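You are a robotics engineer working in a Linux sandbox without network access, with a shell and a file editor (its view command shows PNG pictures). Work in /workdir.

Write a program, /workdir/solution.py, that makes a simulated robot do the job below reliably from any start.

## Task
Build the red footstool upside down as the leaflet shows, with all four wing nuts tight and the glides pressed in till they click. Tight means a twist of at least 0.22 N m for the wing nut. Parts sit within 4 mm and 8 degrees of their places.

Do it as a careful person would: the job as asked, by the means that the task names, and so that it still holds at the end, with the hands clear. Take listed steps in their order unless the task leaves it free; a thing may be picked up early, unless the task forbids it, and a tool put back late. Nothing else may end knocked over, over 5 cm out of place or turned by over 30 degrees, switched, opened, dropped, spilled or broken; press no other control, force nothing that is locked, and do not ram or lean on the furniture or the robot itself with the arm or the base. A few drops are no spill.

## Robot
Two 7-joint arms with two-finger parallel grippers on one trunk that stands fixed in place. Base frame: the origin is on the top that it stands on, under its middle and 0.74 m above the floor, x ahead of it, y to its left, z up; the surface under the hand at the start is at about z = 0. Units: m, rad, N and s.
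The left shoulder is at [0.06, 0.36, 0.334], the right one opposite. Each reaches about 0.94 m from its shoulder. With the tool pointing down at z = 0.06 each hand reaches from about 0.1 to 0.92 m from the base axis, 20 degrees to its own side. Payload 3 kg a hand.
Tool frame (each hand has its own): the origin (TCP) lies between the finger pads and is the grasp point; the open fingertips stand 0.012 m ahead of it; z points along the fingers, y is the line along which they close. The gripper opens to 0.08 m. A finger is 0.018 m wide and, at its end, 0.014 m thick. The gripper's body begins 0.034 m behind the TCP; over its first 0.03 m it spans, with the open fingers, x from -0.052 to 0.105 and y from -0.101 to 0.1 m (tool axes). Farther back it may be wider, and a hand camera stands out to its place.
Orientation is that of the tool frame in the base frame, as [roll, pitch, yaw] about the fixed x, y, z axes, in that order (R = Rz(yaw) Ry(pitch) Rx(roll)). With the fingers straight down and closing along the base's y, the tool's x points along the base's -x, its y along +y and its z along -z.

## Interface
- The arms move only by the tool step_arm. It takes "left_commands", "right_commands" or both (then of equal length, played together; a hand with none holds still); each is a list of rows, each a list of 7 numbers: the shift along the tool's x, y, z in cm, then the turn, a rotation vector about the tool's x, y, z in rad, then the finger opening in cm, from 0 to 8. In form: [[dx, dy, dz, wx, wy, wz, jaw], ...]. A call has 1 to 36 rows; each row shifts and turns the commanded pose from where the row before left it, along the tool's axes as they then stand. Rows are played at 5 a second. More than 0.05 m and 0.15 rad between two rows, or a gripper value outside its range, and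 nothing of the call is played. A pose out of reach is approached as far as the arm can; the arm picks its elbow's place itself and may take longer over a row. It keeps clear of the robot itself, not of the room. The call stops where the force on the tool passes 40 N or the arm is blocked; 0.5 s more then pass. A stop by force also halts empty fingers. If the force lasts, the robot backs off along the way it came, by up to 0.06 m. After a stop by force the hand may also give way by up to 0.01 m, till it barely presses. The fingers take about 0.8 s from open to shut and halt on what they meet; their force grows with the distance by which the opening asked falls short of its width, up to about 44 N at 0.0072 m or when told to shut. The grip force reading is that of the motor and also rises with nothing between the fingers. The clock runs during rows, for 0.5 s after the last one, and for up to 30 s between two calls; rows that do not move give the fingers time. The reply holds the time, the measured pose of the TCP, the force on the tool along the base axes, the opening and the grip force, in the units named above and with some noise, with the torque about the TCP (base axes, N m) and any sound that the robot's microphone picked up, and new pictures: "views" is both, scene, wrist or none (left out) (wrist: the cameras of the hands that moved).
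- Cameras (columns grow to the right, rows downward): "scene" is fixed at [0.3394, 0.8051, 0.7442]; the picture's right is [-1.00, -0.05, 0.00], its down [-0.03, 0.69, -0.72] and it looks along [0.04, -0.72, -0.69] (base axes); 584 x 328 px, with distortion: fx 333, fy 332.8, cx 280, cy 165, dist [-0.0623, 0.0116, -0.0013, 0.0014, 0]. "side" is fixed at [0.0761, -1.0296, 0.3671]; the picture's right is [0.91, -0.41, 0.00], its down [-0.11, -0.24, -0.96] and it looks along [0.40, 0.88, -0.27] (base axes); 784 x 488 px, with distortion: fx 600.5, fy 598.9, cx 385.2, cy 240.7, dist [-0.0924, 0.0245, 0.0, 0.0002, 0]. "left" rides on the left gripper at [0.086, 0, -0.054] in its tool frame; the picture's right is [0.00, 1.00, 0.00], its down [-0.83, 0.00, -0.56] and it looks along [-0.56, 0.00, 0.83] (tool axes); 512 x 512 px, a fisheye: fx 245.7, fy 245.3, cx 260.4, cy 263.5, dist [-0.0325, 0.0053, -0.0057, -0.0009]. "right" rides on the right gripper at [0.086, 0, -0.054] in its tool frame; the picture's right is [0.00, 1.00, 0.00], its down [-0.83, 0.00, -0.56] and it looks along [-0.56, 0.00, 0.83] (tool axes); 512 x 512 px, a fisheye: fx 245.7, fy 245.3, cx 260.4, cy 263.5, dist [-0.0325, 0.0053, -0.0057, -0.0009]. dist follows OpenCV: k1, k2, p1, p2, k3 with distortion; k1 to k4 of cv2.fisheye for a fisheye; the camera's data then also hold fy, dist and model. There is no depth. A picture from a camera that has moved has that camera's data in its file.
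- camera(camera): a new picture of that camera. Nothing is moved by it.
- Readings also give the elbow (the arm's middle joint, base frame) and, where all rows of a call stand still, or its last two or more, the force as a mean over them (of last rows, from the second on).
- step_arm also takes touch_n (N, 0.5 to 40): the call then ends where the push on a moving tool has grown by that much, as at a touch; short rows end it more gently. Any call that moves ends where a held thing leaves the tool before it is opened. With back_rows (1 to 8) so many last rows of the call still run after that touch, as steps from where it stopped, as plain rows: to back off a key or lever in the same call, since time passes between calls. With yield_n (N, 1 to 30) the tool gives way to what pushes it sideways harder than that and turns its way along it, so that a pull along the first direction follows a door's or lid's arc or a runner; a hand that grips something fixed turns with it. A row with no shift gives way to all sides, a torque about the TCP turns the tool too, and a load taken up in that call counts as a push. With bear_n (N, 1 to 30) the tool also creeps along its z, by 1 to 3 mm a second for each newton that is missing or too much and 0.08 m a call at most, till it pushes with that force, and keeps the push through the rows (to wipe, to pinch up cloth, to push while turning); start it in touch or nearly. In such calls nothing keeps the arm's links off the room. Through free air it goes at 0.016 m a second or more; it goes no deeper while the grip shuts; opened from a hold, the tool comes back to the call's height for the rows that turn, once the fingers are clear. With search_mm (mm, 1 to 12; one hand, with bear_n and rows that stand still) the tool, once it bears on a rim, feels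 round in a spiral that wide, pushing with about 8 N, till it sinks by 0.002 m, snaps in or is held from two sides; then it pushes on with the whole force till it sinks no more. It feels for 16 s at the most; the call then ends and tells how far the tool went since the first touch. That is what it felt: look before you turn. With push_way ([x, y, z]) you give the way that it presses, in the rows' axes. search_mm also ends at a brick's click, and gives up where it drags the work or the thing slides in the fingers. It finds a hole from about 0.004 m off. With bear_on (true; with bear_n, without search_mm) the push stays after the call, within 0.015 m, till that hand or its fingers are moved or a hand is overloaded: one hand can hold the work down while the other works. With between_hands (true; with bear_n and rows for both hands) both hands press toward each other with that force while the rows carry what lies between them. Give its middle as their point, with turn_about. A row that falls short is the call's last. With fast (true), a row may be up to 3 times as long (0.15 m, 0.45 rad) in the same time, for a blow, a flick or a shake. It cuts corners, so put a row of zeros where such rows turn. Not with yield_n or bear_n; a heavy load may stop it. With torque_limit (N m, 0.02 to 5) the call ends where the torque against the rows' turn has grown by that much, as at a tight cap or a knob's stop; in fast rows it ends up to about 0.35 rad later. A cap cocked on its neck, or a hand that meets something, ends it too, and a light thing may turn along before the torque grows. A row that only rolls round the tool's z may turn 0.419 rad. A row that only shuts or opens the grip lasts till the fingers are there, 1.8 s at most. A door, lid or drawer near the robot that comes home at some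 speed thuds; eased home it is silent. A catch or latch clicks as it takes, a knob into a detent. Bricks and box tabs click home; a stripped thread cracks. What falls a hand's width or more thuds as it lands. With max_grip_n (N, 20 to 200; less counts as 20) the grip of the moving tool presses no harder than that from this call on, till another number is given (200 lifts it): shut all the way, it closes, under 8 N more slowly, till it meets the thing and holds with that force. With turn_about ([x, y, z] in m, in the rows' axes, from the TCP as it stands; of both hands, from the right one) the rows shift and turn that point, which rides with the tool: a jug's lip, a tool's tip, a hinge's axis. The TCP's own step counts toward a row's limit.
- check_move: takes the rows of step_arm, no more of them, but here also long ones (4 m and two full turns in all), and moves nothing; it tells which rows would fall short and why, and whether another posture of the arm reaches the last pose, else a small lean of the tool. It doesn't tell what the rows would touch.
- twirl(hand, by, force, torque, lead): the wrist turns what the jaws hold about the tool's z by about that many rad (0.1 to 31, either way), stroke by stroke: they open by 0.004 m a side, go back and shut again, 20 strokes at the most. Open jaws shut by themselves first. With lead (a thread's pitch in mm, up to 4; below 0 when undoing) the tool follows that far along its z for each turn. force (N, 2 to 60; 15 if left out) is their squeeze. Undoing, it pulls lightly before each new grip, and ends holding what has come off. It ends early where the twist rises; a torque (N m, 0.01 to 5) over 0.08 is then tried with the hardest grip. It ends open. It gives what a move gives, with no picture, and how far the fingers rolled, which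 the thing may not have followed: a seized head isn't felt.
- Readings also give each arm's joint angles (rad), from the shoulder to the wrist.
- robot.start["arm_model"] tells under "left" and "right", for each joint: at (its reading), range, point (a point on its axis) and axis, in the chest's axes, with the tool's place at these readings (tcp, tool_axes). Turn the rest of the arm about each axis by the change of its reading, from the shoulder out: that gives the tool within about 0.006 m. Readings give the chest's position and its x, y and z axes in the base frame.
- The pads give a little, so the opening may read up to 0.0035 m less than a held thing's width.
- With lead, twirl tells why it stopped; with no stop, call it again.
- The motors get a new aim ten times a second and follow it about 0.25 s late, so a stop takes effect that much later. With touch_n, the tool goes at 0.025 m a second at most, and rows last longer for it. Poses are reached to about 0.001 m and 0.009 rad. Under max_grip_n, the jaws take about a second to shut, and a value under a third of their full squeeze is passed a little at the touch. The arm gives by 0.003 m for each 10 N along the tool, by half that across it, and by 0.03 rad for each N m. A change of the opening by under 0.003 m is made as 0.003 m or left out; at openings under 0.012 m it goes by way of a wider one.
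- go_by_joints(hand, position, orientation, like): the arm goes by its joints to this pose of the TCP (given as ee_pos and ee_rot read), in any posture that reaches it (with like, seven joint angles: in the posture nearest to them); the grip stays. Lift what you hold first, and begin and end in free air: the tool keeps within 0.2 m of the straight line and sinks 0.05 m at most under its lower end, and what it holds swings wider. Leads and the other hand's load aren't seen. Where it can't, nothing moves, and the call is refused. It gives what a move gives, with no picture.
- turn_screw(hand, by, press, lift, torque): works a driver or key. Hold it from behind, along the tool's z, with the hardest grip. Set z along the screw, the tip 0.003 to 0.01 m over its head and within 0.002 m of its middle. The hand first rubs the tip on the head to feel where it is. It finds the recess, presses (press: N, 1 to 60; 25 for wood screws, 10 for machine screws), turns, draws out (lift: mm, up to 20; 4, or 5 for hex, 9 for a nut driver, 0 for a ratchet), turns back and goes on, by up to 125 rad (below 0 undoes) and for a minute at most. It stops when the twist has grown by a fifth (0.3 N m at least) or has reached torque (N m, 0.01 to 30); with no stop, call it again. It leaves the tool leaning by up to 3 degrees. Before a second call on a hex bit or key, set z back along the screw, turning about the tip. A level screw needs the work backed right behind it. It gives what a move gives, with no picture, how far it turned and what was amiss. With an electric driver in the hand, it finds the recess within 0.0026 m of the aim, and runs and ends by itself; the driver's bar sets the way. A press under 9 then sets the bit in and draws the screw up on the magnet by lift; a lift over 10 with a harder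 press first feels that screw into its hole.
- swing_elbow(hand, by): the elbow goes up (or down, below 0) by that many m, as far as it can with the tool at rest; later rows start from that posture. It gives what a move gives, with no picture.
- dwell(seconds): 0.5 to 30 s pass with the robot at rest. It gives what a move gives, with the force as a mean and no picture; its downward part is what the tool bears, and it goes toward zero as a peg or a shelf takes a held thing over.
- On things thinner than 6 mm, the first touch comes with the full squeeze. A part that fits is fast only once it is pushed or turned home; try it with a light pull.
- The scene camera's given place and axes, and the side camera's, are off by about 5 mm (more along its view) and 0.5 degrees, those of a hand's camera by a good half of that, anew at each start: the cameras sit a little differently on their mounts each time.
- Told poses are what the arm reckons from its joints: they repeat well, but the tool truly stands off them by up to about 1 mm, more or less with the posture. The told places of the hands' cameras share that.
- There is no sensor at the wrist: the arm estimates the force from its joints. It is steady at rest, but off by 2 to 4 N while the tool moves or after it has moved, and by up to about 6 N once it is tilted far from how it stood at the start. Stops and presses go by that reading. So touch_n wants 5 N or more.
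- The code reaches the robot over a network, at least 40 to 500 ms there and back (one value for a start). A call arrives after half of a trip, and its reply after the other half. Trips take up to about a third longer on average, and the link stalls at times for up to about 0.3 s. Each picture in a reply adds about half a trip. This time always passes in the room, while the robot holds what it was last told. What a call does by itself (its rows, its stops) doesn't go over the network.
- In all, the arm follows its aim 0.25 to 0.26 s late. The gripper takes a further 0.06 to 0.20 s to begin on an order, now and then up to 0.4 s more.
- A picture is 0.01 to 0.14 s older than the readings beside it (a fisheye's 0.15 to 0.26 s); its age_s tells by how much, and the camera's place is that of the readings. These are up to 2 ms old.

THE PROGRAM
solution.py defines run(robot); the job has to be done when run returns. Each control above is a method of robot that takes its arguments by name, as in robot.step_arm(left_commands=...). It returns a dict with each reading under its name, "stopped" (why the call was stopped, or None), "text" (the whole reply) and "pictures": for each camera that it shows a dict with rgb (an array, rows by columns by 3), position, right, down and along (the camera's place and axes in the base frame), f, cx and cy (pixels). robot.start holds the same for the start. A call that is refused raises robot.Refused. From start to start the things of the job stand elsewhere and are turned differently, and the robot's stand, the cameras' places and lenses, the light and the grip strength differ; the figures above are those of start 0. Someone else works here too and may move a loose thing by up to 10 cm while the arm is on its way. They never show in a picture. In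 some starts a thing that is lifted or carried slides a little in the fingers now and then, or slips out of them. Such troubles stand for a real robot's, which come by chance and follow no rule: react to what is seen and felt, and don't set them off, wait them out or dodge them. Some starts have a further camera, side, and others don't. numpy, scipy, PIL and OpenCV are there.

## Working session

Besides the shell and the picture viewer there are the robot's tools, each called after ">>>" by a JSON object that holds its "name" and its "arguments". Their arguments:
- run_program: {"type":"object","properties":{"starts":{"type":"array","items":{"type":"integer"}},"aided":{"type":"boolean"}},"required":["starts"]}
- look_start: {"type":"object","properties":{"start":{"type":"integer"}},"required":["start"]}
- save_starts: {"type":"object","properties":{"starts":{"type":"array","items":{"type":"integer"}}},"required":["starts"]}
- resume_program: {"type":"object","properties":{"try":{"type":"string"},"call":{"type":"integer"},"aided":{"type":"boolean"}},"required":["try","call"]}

Start 0 reads:
time: 0.0
left_ee_pos: [0.5836, 0.29, 0.3327]
left_ee_rot: [3.141, 0.0, 3.14]
left_contact_force: [0.0, 0.0, 0.0]
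left_ft_torque: [0.0, 0.0, 0.0]
left_gripper_width: 0.0801
left_grip_force: 0.1
left_joint angles: [0.082, -0.056, 0.051, 2.135, 0.003, 1.063, 0.129]
left_elbow: [0.124, 0.351, 0.6541]
right_ee_pos: [0.5085, -0.203, 0.3021]
right_ee_rot: [3.141, -0.002, -3.142]
right_contact_force: [0.0, 0.0, 0.0]
right_ft_torque: [0.0, 0.0, 0.0]
right_gripper_width: 0.0801
right_grip_force: 0.0
right_joint angles: [0.223, -0.182, 0.11, 2.354, 0.024, 0.969, 0.318]
right_elbow: [0.0809, -0.346, 0.6601]
chest position: [0.0, -0.0, 0.3341]
chest axes: [[1.0, 0.0, 0.0], [0.0, 1.0, 0.0], [0.0, 0.0, 1.0]]
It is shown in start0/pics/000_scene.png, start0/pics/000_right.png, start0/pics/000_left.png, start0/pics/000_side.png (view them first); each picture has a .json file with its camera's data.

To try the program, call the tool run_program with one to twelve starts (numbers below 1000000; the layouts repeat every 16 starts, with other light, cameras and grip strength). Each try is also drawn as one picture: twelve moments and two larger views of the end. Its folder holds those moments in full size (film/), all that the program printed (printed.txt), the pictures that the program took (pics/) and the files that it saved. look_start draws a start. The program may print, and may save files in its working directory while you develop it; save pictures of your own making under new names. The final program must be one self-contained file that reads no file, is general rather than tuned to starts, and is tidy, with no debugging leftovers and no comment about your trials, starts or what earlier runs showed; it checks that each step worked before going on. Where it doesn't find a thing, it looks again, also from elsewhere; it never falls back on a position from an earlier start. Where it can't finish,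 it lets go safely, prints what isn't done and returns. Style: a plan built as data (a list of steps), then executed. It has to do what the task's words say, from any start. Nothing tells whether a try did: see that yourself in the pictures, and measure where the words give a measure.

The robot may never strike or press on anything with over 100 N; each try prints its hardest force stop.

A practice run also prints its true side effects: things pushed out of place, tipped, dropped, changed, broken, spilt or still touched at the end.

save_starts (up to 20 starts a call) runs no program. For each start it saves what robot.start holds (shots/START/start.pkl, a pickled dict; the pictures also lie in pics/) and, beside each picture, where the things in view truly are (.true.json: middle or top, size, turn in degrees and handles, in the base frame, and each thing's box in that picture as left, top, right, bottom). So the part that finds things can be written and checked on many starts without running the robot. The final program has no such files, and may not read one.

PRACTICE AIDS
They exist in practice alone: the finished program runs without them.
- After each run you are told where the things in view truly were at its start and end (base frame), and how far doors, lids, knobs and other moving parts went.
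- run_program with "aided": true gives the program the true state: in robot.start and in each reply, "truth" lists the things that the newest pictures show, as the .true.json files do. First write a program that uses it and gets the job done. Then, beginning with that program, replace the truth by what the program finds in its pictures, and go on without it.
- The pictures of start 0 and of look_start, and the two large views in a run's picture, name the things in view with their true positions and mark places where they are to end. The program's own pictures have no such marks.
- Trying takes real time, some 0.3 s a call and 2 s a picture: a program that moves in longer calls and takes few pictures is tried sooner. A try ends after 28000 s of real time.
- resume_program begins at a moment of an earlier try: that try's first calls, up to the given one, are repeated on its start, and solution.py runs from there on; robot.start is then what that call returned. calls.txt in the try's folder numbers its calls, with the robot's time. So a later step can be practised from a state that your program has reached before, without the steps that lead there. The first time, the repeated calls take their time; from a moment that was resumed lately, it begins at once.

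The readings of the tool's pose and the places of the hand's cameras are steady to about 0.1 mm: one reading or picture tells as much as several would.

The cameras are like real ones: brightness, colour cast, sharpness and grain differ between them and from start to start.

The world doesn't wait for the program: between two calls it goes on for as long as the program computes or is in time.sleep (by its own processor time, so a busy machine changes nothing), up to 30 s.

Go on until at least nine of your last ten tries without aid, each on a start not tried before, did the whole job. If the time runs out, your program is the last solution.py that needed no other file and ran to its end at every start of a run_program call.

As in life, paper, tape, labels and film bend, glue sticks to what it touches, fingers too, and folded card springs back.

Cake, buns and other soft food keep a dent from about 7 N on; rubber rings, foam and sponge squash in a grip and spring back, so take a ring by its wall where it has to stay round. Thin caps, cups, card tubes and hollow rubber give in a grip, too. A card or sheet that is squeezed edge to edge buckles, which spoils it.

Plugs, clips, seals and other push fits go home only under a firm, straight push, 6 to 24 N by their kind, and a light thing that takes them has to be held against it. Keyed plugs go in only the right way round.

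```bash
cd /workdir; ls -laR . | head -50; cat start0/pics/*.json; nproc; free -g; python3 -c "import cv2, scipy, numpy; print(cv2.__version__, scipy.__version__, numpy.__version__)"
```

```text
.:
total 16
drwxr-xr-x  4 agent agent 4096 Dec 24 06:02 .
drwxr-xr-x 22 root  root  4096 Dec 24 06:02 ..
drwxr-xr-x  2 agent agent 4096 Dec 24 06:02 pics
drwxr-xr-x  3 agent agent 4096 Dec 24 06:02 start0

./pics:
total 8
drwxr-xr-x 2 agent agent 4096 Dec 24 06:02 .
drwxr-xr-x 4 agent agent 4096 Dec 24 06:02 ..

./start0:
total 12
drwxr-xr-x 3 agent agent 4096 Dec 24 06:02 .
drwxr-xr-x 4 agent agent 4096 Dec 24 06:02 ..
drwxr-xr-x 2 agent agent 4096 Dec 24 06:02 pics

./start0/pics:
total 1504
drwxr-xr-x 2 agent agent   4096 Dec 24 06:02 .
drwxr-xr-x 3 agent agent   4096 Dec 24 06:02 ..
-rw-r--r-- 1 agent agent    271 Jan  1  1970 000_left.json
-rw-r--r-- 1 agent agent 372502 Jan  1  1970 000_left.png
-rw-r--r-- 1 agent agent    272 Jan  1  1970 000_right.json
-rw-r--r-- 1 agent agent 388297 Jan  1  1970 000_right.png
-rw-r--r-- 1 agent agent    278 Jan  1  1970 000_scene.json
-rw-r--r-- 1 agent agent 271884 Jan  1  1970 000_scene.png
-rw-r--r-- 1 agent agent    272 Jan  1  1970 000_side.json
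-rw-r--r-- 1 agent agent 475996 Jan  1  1970 000_side.png
{"position": [0.4967, 0.29, 0.3869], "right": [0.0004, 1.0, -0.0009], "down": [0.8278, 0.0002, 0.5609], "along": [0.5609, -0.001, -0.8278], "f": 245.7, "cx": 260.4, "cy": 263.5, "fy": 245.3, "dist": [-0.0325, 0.0053, -0.0057, -0.0009], "model": "fisheye", "age_s": 0.203}{"position": [0.4226, -0.2029, 0.3563], "right": [-0.0029, 1.0, -0.0014], "down": [0.8291, 0.0031, 0.559], "along": [0.559, 0.0005, -0.8291], "f": 245.7, "cx": 260.4, "cy": 263.5, "fy": 245.3, "dist": [-0.0325, 0.0053, -0.0057, -0.0009], "model": "fisheye", "age_s": 0.16}{"position": [0.3394, 0.8051, 0.7442], "right": [-0.9988, -0.0495, 0.0], "down": [-0.0341, 0.6885, -0.7244], "along": [0.0358, -0.7236, -0.6893], "f": 333.0, "cx": 280.0, "cy": 165.0, "fy": 332.8, "dist": [-0.0623, 0.0116, -0.0013, 0.0014, 0], "model": "radial", "age_s": 0.087}{"position": [0.0761, -1.0296, 0.3671], "right": [0.912, -0.4102, 0.0], "down": [-0.1091, -0.2425, -0.964], "along": [0.3954, 0.8791, -0.2659], "f": 600.5, "cx": 385.2, "cy": 240.7, "fy": 598.9, "dist": [-0.0924, 0.0245, 0.0, 0.0002, 0], "model": "radial", "age_s": 0.112}2
               total        used        free      shared  buff/cache   available
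Mem:               3           0           3           0           0           3
Swap:              0           0           0
4.12.0 1.16.1 2.3.5
```

View /workdir/start0/pics/000_scene.png

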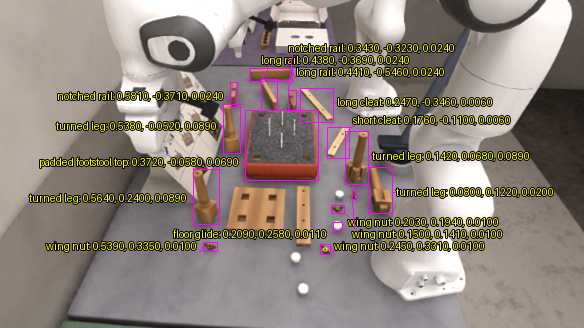

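View /workdir/start0/pics/000_right.png

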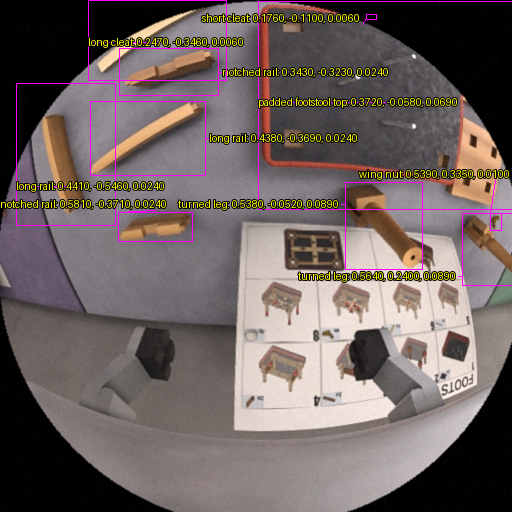

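View /workdir/start0/pics/000_left.png

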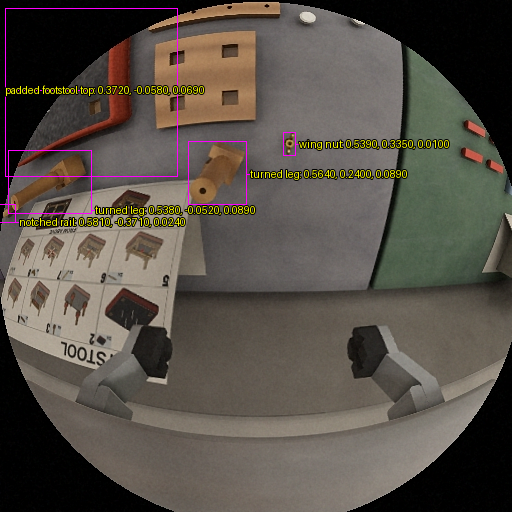

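View /workdir/start0/pics/000_side.png

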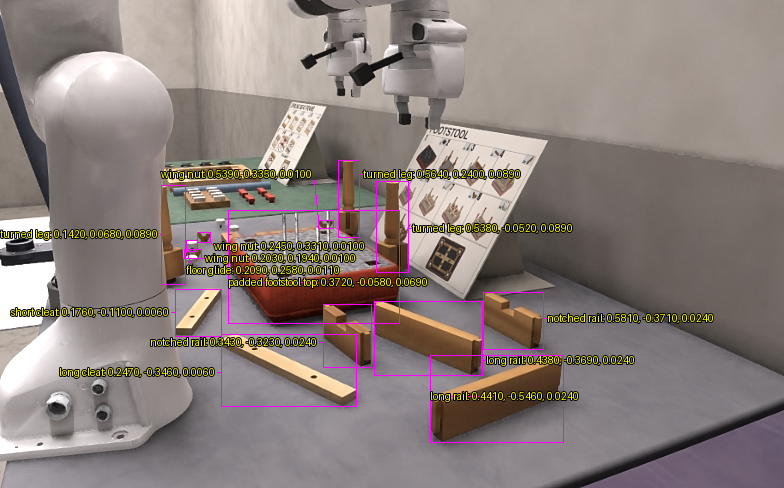

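>>> {"name": "save_starts", "arguments": {"starts": [0,1,2,3,4,5,6,7,8,9,10,11,12,13,14,15]}}

```text
shots/0: start.pkl, pics/000_scene.true.json, pics/000_right.true.json, pics/000_left.true.json, pics/000_side.true.json
shots/1: start.pkl, pics/000_scene.true.json, pics/000_right.true.json, pics/000_left.true.json, pics/000_side.true.json
shots/2: start.pkl, pics/000_scene.true.json, pics/000_right.true.json, pics/000_left.true.json, pics/000_side.true.json
shots/3: start.pkl, pics/000_scene.true.json, pics/000_right.true.json, pics/000_left.true.json, pics/000_side.true.json
shots/4: start.pkl, pics/000_scene.true.json, pics/000_right.true.json, pics/000_left.true.json, pics/000_side.true.json
shots/5: start.pkl, pics/000_scene.true.json, pics/000_right.true.json, pics/000_left.true.json, pics/000_side.true.json
shots/6: start.pkl, pics/000_scene.true.json, pics/000_right.true.json, pics/000_left.true.json, pics/000_side.true.json
shots/7: start.pkl, pics/000_scene.true.json, pics/000_right.true.json, pics/000_left.true.json, pics/000_side.true.json
shots/8: start.pkl, pics/000_scene.true.json, pics/000_right.true.json, pics/000_left.true.json, pics/000_side.true.json
shots/9: start.pkl, pics/000_scene.true.json, pics/000_right.true.json, pics/000_left.true.json, pics/000_side.true.json
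shots/10: start.pkl, pics/000_scene.true.json, pics/000_right.true.json, pics/000_left.true.json, pics/000_side.true.json
shots/11: start.pkl, pics/000_scene.true.json, pics/000_right.true.json, pics/000_left.true.json, pics/000_side.true.json
shots/12: start.pkl, pics/000_scene.true.json, pics/000_right.true.json, pics/000_left.true.json, pics/000_side.true.json
shots/13: start.pkl, pics/000_scene.true.json, pics/000_right.true.json, pics/000_left.true.json, pics/000_side.true.json
shots/14: start.pkl, pics/000_scene.true.json, pics/000_right.true.json, pics/000_left.true.json, pics/000_side.true.json
shots/15: start.pkl, pics/000_scene.true.json, pics/000_right.true.json, pics/000_left.true.json, pics/000_side.true.json
```

```bash
cd /workdir; ls shots/0 shots/0/pics; for f in shots/0/pics/*.true.json; do echo $f; cat $f; echo; done; python3 -c "
import pickle
d=pickle.load(open('shots/0/start.pkl','rb'))
for k,v in d.items():
    if k=='pictures':
        for c,p in v.items(): print(c,{a:(b if a!='rgb' else b.shape) for a,b in p.items()})
    else: print(k,v)
"
```

```text
shots/0:
pics
start.pkl

shots/0/pics:
000_left.json
000_left.png
000_left.true.json
000_right.json
000_right.png
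000_right.true.json
000_scene.json
000_scene.png
000_scene.true.json
000_side.json
000_side.png
000_side.true.json
shots/0/pics/000_left.true.json
{"time_s": 0.0, "things": [{"name": "padded footstool top", "centre": [0.372, -0.058, 0.069], "size": [0.29, 0.22, 0.138], "yaw": -89.0, "tilt": 0, "foot_top_z": [0.0, 0.138], "box": [5, 8, 177, 176]}, {"name": "turned leg", "centre": [0.142, 0.068, 0.089], "size": [0.044, 0.044, 0.178], "yaw": 34.0, "tilt": 0, "foot_top_z": [0.0, 0.178]}, {"name": "turned leg", "centre": [0.08, 0.122, 0.02], "size": [0.044, 0.044, 0.178], "yaw": 0.0, "tilt": 95, "foot_top_z": [-0.01, 0.049]}, {"name": "turned leg", "centre": [0.564, 0.24, 0.089], "size": [0.044, 0.044, 0.178], "yaw": -116.0, "tilt": 0, "foot_top_z": [0.0, 0.178], "box": [188, 141, 246, 204]}, {"name": "turned leg", "centre": [0.538, -0.052, 0.089], "size": [0.044, 0.044, 0.178], "yaw": -76.0, "tilt": 0, "foot_top_z": [0.0, 0.178], "box": [8, 150, 91, 213]}, {"name": "long rail", "centre": [0.438, -0.369, 0.024], "size": [0.187, 0.016, 0.048], "yaw": -69.0, "tilt": 0, "foot_top_z": [0.0, 0.048]}, {"name": "long rail", "centre": [0.441, -0.546, 0.024], "size": [0.187, 0.016, 0.048], "yaw": 8.0, "tilt": 0, "foot_top_z": [0.0, 0.048]}, {"name": "notched rail", "centre": [0.343, -0.323, 0.024], "size": [0.117, 0.016, 0.048], "yaw": -82.0, "tilt": 0, "foot_top_z": [0.0, 0.048]}, {"name": "notched rail", "centre": [0.581, -0.371, 0.024], "size": [0.117, 0.016, 0.048], "yaw": -84.0, "tilt": 0, "foot_top_z": [0.0, 0.048], "box": [-3, 204, 15, 222]}, {"name": "long cleat", "centre": [0.247, -0.346, 0.006], "size": [0.236, 0.024, 0.012], "yaw": 115.0, "tilt": 0, "foot_top_z": [0.0, 0.012]}, {"name": "short cleat", "centre": [0.176, -0.11, 0.006], "size": [0.166, 0.024, 0.012], "yaw": 66.0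, "tilt": 0, "foot_top_z": [0.0, 0.012]}, {"name": "wing nut", "centre": [0.245, 0.331, 0.01], "size": [0.035, 0.014, 0.021], "yaw": -48.0, "tilt": 0, "foot_top_z": [0.0, 0.021]}, {"name": "wing nut", "centre": [0.539, 0.335, 0.01], "size": [0.035, 0.014, 0.021], "yaw": 169.0, "tilt": 0, "foot_top_z": [0.0, 0.021], "box": [283, 132, 295, 155]}, {"name": "wing nut", "centre": [0.203, 0.194, 0.01], "size": [0.035, 0.014, 0.021], "yaw": -172.0, "tilt": 0, "foot_top_z": [0.0, 0.021]}, {"name": "wing nut", "centre": [0.15, 0.141, 0.01], "size": [0.035, 0.014, 0.021], "yaw": -86.0, "tilt": 0, "foot_top_z": [0.0, 0.021]}, {"name": "floor glide", "centre": [0.209, 0.258, 0.011], "size": [0.024, 0.024, 0.022], "yaw": -118.0, "tilt": 0, "foot_top_z": [0.0, 0.022]}]}
shots/0/pics/000_right.true.json
{"time_s": 0.0, "things": [{"name": "padded footstool top", "centre": [0.372, -0.058, 0.069], "size": [0.29, 0.22, 0.138], "yaw": -89.0, "tilt": 0, "foot_top_z": [0.0, 0.138], "box": [258, 1, 515, 209]}, {"name": "turned leg", "centre": [0.142, 0.068, 0.089], "size": [0.044, 0.044, 0.178], "yaw": 34.0, "tilt": 0, "foot_top_z": [0.0, 0.178]}, {"name": "turned leg", "centre": [0.08, 0.122, 0.02], "size": [0.044, 0.044, 0.178], "yaw": 0.0, "tilt": 95, "foot_top_z": [-0.01, 0.049]}, {"name": "turned leg", "centre": [0.564, 0.24, 0.089], "size": [0.044, 0.044, 0.178], "yaw": -116.0, "tilt": 0, "foot_top_z": [0.0, 0.178], "box": [462, 213, 522, 285]}, {"name": "turned leg", "centre": [0.538, -0.052, 0.089], "size": [0.044, 0.044, 0.178], "yaw": -76.0, "tilt": 0, "foot_top_z": [0.0, 0.178], "box": [345, 182, 422, 269]}, {"name": "long rail", "centre": [0.438, -0.369, 0.024], "size": [0.187, 0.016, 0.048], "yaw": -69.0, "tilt": 0, "foot_top_z": [0.0, 0.048], "box": [90, 101, 205, 175]}, {"name":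 "long rail", "centre": [0.441, -0.546, 0.024], "size": [0.187, 0.016, 0.048], "yaw": 8.0, "tilt": 0, "foot_top_z": [0.0, 0.048], "box": [16, 83, 115, 225]}, {"name": "notched rail", "centre": [0.343, -0.323, 0.024], "size": [0.117, 0.016, 0.048], "yaw": -82.0, "tilt": 0, "foot_top_z": [0.0, 0.048], "box": [119, 48, 218, 95]}, {"name": "notched rail", "centre": [0.581, -0.371, 0.024], "size": [0.117, 0.016, 0.048], "yaw": -84.0, "tilt": 0, "foot_top_z": [0.0, 0.048], "box": [118, 212, 192, 241]}, {"name": "long cleat", "centre": [0.247, -0.346, 0.006], "size": [0.236, 0.024, 0.012], "yaw": 115.0, "tilt": 0, "foot_top_z": [0.0, 0.012], "box": [88, 0, 226, 80]}, {"name": "short cleat", "centre": [0.176, -0.11, 0.006], "size": [0.166, 0.024, 0.012], "yaw": 66.0, "tilt": 0, "foot_top_z": [0.0, 0.012], "box": [366, 14, 376, 19]}, {"name": "wing nut", "centre": [0.245, 0.331, 0.01], "size": [0.035, 0.014, 0.021], "yaw": -48.0, "tilt": 0, "foot_top_z": [0.0, 0.021]}, {"name": "wing nut", "centre": [0.539, 0.335, 0.01], "size": [0.035, 0.014, 0.021], "yaw": 169.0, "tilt": 0, "foot_top_z": [0.0, 0.021], "box": [490, 213, 501, 230]}, {"name": "wing nut", "centre": [0.203, 0.194, 0.01], "size": [0.035, 0.014, 0.021], "yaw": -172.0, "tilt": 0, "foot_top_z": [0.0, 0.021]}, {"name": "wing nut", "centre": [0.15, 0.141, 0.01], "size": [0.035, 0.014, 0.021], "yaw": -86.0, "tilt": 0, "foot_top_z": [0.0, 0.021]}, {"name": "floor glide", "centre": [0.209, 0.258, 0.011], "size": [0.024, 0.024, 0.022], "yaw": -118.0, "tilt": 0, "foot_top_z": [0.0, 0.022]}]}
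shots/0/pics/000_scene.true.json
{"time_s": 0.0, "things": [{"name": "padded footstool top", "centre": [0.372, -0.058, 0.069], "size": [0.29, 0.22, 0.138], "yaw": -89.0, "tilt": 0, "foot_top_z": [0.0, 0.138], "box": [245, 110, 318, 180]}, {"name": "turned leg", "centre": [0.142, 0.068, 0.089], "size": [0.044, 0.044, 0.178], "yaw": 34.0, "tilt": 0, "foot_top_z": [0.0, 0.178], "box": [345, 131, 368, 184]}, {"name": "turned leg", "centre": [0.08, 0.122, 0.02], "size": [0.044, 0.044, 0.178], "yaw": 0.0, "tilt": 95, "foot_top_z": [-0.01, 0.049], "box": [368, 167, 392, 213]}, {"name": "turned leg", "centre": [0.564, 0.24, 0.089], "size": [0.044, 0.044, 0.178], "yaw": -116.0, "tilt": 0, "foot_top_z": [0.0, 0.178], "box": [193, 169, 219, 224]}, {"name": "turned leg", "centre": [0.538, -0.052, 0.089], "size": [0.044, 0.044, 0.178], "yaw": -76.0, "tilt": 0, "foot_top_z": [0.0, 0.178], "box": [223, 104, 240, 153]}, {"name": "long rail", "centre": [0.438, -0.369, 0.024], "size": [0.187, 0.016, 0.048], "yaw": -69.0, "tilt": 0, "foot_top_z": [0.0, 0.048], "box": [261, 79, 277, 110]}, {"name": "long rail", "centre": [0.441, -0.546, 0.024], "size": [0.187, 0.016, 0.048], "yaw": 8.0, "tilt": 0, "foot_top_z": [0.0, 0.048], "box": [249, 68, 292, 81]}, {"name": "notched rail", "centre": [0.343, -0.323, 0.024], "size": [0.117, 0.016, 0.048], "yaw": -82.0, "tilt": 0, "foot_top_z": [0.0, 0.048], "box": [288, 90, 296, 111]}, {"name": "notched rail", "centre": [0.581, -0.371, 0.024], "size": [0.117, 0.016, 0.048], "yaw": -84.0, "tilt": 0, "foot_top_z": [0.0, 0.048], "box": [230, 82, 237, 107]}, {"name": "long cleat", "centre": [0.247, -0.346, 0.006], "size": [0.236, 0.024, 0.012], "yaw": 115.0, "tilt": 0, "foot_top_z": [0.0, 0.012], "box": [300, 88, 333, 122]}, {"name": "short cleat", "centre":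 [0.176, -0.11, 0.006], "size": [0.166, 0.024, 0.012], "yaw": 66.0, "tilt": 0, "foot_top_z": [0.0, 0.012], "box": [327, 127, 349, 158]}, {"name": "wing nut", "centre": [0.245, 0.331, 0.01], "size": [0.035, 0.014, 0.021], "yaw": -48.0, "tilt": 0, "foot_top_z": [0.0, 0.021], "box": [320, 244, 330, 254]}, {"name": "wing nut", "centre": [0.539, 0.335, 0.01], "size": [0.035, 0.014, 0.021], "yaw": 169.0, "tilt": 0, "foot_top_z": [0.0, 0.021], "box": [203, 242, 217, 251]}, {"name": "wing nut", "centre": [0.203, 0.194, 0.01], "size": [0.035, 0.014, 0.021], "yaw": -172.0, "tilt": 0, "foot_top_z": [0.0, 0.021], "box": [331, 205, 344, 213]}, {"name": "wing nut", "centre": [0.15, 0.141, 0.01], "size": [0.035, 0.014, 0.021], "yaw": -86.0, "tilt": 0, "foot_top_z": [0.0, 0.021], "box": [352, 189, 356, 199]}, {"name": "floor glide", "centre": [0.209, 0.258, 0.011], "size": [0.024, 0.024, 0.022], "yaw": -118.0, "tilt": 0, "foot_top_z": [0.0, 0.022], "box": [333, 222, 342, 230]}]}
shots/0/pics/000_side.true.json
{"time_s": 0.0, "things": [{"name": "padded footstool top", "centre": [0.372, -0.058, 0.069], "size": [0.29, 0.22, 0.138], "yaw": -89.0, "tilt": 0, "foot_top_z": [0.0, 0.138], "box": [228, 210, 399, 323]}, {"name": "turned leg", "centre": [0.142, 0.068, 0.089], "size": [0.044, 0.044, 0.178], "yaw": 34.0, "tilt": 0, "foot_top_z": [0.0, 0.178], "box": [161, 185, 185, 284]}, {"name": "turned leg", "centre": [0.08, 0.122, 0.02], "size": [0.044, 0.044, 0.178], "yaw": 0.0, "tilt": 95, "foot_top_z": [-0.01, 0.049]}, {"name": "turned leg", "centre": [0.564, 0.24, 0.089], "size": [0.044, 0.044, 0.178], "yaw": -116.0, "tilt": 0, "foot_top_z": [0.0, 0.178], "box": [338, 160, 359, 237]}, {"name": "turned leg", "centre": [0.538, -0.052, 0.089], "size": [0.044, 0.044, 0.178], "yaw": -76.0, "tilt":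 0, "foot_top_z": [0.0, 0.178], "box": [376, 181, 408, 272]}, {"name": "long rail", "centre": [0.438, -0.369, 0.024], "size": [0.187, 0.016, 0.048], "yaw": -69.0, "tilt": 0, "foot_top_z": [0.0, 0.048], "box": [374, 301, 482, 375]}, {"name": "long rail", "centre": [0.441, -0.546, 0.024], "size": [0.187, 0.016, 0.048], "yaw": 8.0, "tilt": 0, "foot_top_z": [0.0, 0.048], "box": [430, 355, 563, 442]}, {"name": "notched rail", "centre": [0.343, -0.323, 0.024], "size": [0.117, 0.016, 0.048], "yaw": -82.0, "tilt": 0, "foot_top_z": [0.0, 0.048], "box": [323, 304, 371, 367]}, {"name": "notched rail", "centre": [0.581, -0.371, 0.024], "size": [0.117, 0.016, 0.048], "yaw": -84.0, "tilt": 0, "foot_top_z": [0.0, 0.048], "box": [483, 292, 543, 349]}, {"name": "long cleat", "centre": [0.247, -0.346, 0.006], "size": [0.236, 0.024, 0.012], "yaw": 115.0, "tilt": 0, "foot_top_z": [0.0, 0.012], "box": [221, 334, 356, 406]}, {"name": "short cleat", "centre": [0.176, -0.11, 0.006], "size": [0.166, 0.024, 0.012], "yaw": 66.0, "tilt": 0, "foot_top_z": [0.0, 0.012], "box": [175, 289, 221, 336]}, {"name": "wing nut", "centre": [0.245, 0.331, 0.01], "size": [0.035, 0.014, 0.021], "yaw": -48.0, "tilt": 0, "foot_top_z": [0.0, 0.021], "box": [197, 232, 210, 242]}, {"name": "wing nut", "centre": [0.539, 0.335, 0.01], "size": [0.035, 0.014, 0.021], "yaw": 169.0, "tilt": 0, "foot_top_z": [0.0, 0.021], "box": [318, 220, 333, 228]}, {"name": "wing nut", "centre": [0.203, 0.194, 0.01], "size": [0.035, 0.014, 0.021], "yaw": -172.0, "tilt": 0, "foot_top_z": [0.0, 0.021], "box": [184, 249, 201, 258]}, {"name": "wing nut", "centre": [0.15, 0.141, 0.01], "size": [0.035, 0.014, 0.021], "yaw": -86.0, "tilt": 0, "foot_top_z": [0.0, 0.021]}, {"name": "floor glide", "centre": [0.209, 0.258, 0.011], "size": [0.024, 0.024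, 0.022], "yaw": -118.0, "tilt": 0, "foot_top_z": [0.0, 0.022], "box": [186, 240, 197, 251]}]}
stopped None
text time: 0.0
left_ee_pos: [0.5836, 0.29, 0.3327]
left_ee_rot: [3.141, 0.0, 3.14]
left_contact_force: [0.0, 0.0, 0.0]
left_ft_torque: [0.0, 0.0, 0.0]
left_gripper_width: 0.0801
left_grip_force: 0.1
left_joint angles: [0.082, -0.056, 0.051, 2.135, 0.003, 1.063, 0.129]
left_elbow: [0.124, 0.351, 0.6541]
right_ee_pos: [0.5085, -0.203, 0.3021]
right_ee_rot: [3.141, -0.002, -3.142]
right_contact_force: [0.0, 0.0, 0.0]
right_ft_torque: [0.0, 0.0, 0.0]
right_gripper_width: 0.0801
right_grip_force: 0.0
right_joint angles: [0.223, -0.182, 0.11, 2.354, 0.024, 0.969, 0.318]
right_elbow: [0.0809, -0.346, 0.6601]
chest position: [0.0, -0.0, 0.3341]
chest axes: [[1.0, 0.0, 0.0], [0.0, 1.0, 0.0], [0.0, 0.0, 1.0]]
time 0.0
left_ee_pos [0.5836, 0.29, 0.3327]
left_ee_rot [3.141, 0.0, 3.14]
left_contact_force [0.0, 0.0, 0.0]
left_ft_torque [0.0, 0.0, 0.0]
left_gripper_width 0.0801
left_grip_force 0.1
left_joint angles [0.082, -0.056, 0.051, 2.135, 0.003, 1.063, 0.129]
left_elbow [0.124, 0.351, 0.6541]
right_ee_pos [0.5085, -0.203, 0.3021]
right_ee_rot [3.141, -0.002, -3.142]
right_contact_force [0.0, 0.0, 0.0]
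right_ft_torque [0.0, 0.0, 0.0]
right_gripper_width 0.0801
right_grip_force 0.0
right_joint angles [0.223, -0.182, 0.11, 2.354, 0.024, 0.969, 0.318]
right_elbow [0.0809, -0.346, 0.6601]
chest position [0.0, -0.0, 0.3341]
chest axes [[1.0, 0.0, 0.0], [0.0, 1.0, 0.0], [0.0, 0.0, 1.0]]
scene {'position': array([0.3394, 0.8051, 0.7442]), 'right': array([-0.9988, -0.0495,  0.    ]), 'down': array([-0.0341,  0.6885, -0.7244]), 'along': array([ 0.0358, -0.7236, -0.6893]), 'f': 333.0, 'cx': 280.0, 'cy': 165.0, 'fy': 332.8, 'dist': array([-0.0623,  0.0116, -0.0013,  0.0014,  0.    ]), 'model': 'radial', 'age_s': 0.087, 'rgb': (328, 584, 3)}
right {'position': array([ 0.4226, -0.2029,  0.3563]), 'right': array([-0.0029,  1.    , -0.0014]), 'down': array([0.8291, 0.0031, 0.559 ]), 'along': array([ 5.590e-01,  5.000e-04, -8.291e-01]), 'f': 245.7, 'cx': 260.4, 'cy': 263.5, 'fy': 245.3, 'dist': array([-0.0325,  0.0053, -0.0057, -0.0009]), 'model': 'fisheye', 'age_s': 0.16, 'rgb': (512, 512, 3)}
left {'position': array([0.4967, 0.29  , 0.3869]), 'right': array([ 4.e-04,  1.e+00, -9.e-04]), 'down': array([8.278e-01, 2.000e-04, 5.609e-01]), 'along': array([ 0.5609, -0.001 , -0.8278]), 'f': 245.7, 'cx': 260.4, 'cy': 263.5, 'fy': 245.3, 'dist': array([-0.0325,  0.0053, -0.0057, -0.0009]), 'model': 'fisheye', 'age_s': 0.203, 'rgb': (512, 512, 3)}
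side {'position': array([ 0.0761, -1.0296,  0.3671]), 'right': array([ 0.912 , -0.4102,  0.    ]), 'down': array([-0.1091, -0.2425, -0.964 ]), 'along': array([ 0.3954,  0.8791, -0.2659]), 'f': 600.5, 'cx': 385.2, 'cy': 240.7, 'fy': 598.9, 'dist': array([-0.0924,  0.0245,  0.    ,  0.0002,  0.    ]), 'model': 'radial', 'age_s': 0.112, 'rgb': (488, 784, 3)}
arm_model {'left': {'at': [0.08238, -0.05655, 0.04992, 2.13524, 0.00314, 1.06221, 0.12881], 'range': [[-2.86234, 2.86234], [-1.72788, 1.72788], [-2.86234, 2.86234], [0.10472, 3.03687], [-2.86234, 2.86234], [-0.57596, 3.12414], [-3.64774, 2.07694]], 'point': [[0.06, 0.36, 0.0], [0.06, 0.36, 0.0], [0.0422, 0.3615, 0.3155], [0.1238, 0.3506, 0.3202], [0.4963, 0.3014, 0.2055], [0.4963, 0.3014, 0.2055], [0.5836, 0.2899, 0.0986]], 'axis': [[0.0, 0.0, -1.0], [0.0824, 0.9966, 0.0], [0.0564, -0.0047, -0.9984], [0.1319, 0.9913, 0.0028], [-0.8663, 0.1139, 0.4863], [0.1304, 0.9915, 0.0], [-0.0007, 0.0001, 1.0]], 'slides': [False, False, False, False, False, False, False], 'tcp': [0.5837, 0.2899, -0.0014], 'tool_axes': [[-1.0, 0.002, -0.0007], [0.002, 1.0, -0.0001], [0.0007, -0.0001, -1.0]]}, 'right': {'at': [0.22358, -0.18117, 0.11013, 2.3548, 0.02391, 0.96848, 0.31765], 'range': [[-2.86234, 2.86234], [-1.72788, 1.72788], [-2.86234, 2.86234], [0.10472, 3.03687], [-2.86234, 2.86234], [-0.57596, 3.12414], [-3.64774, 2.07694]], 'point': [[0.06, -0.36, 0.0], [0.06, -0.36, 0.0], [0.0045, -0.3726, 0.3109], [0.0811, -0.3459, 0.3256], [0.4252, -0.2304, 0.1755], [0.4252, -0.2304, 0.1755], [0.5086, -0.2029, 0.0684]], 'axis': [[0.0, 0.0, 1.0], [-0.2218, 0.9751, 0.0], [-0.1756, -0.0399, 0.9836], [-0.3259, 0.9452, -0.0198], [0.7818, 0.2577, -0.5678], [-0.3131, 0.9497, -0.0001], [-0.0014, -0.0006, -1.0]], 'slides': [False, False, False, False, False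, False, False], 'tcp': [0.5085, -0.203, -0.0316], 'tool_axes': [[-1.0, -0.0009, 0.0014], [-0.0009, 1.0, -0.0006], [-0.0014, -0.0006, -1.0]]}}
```

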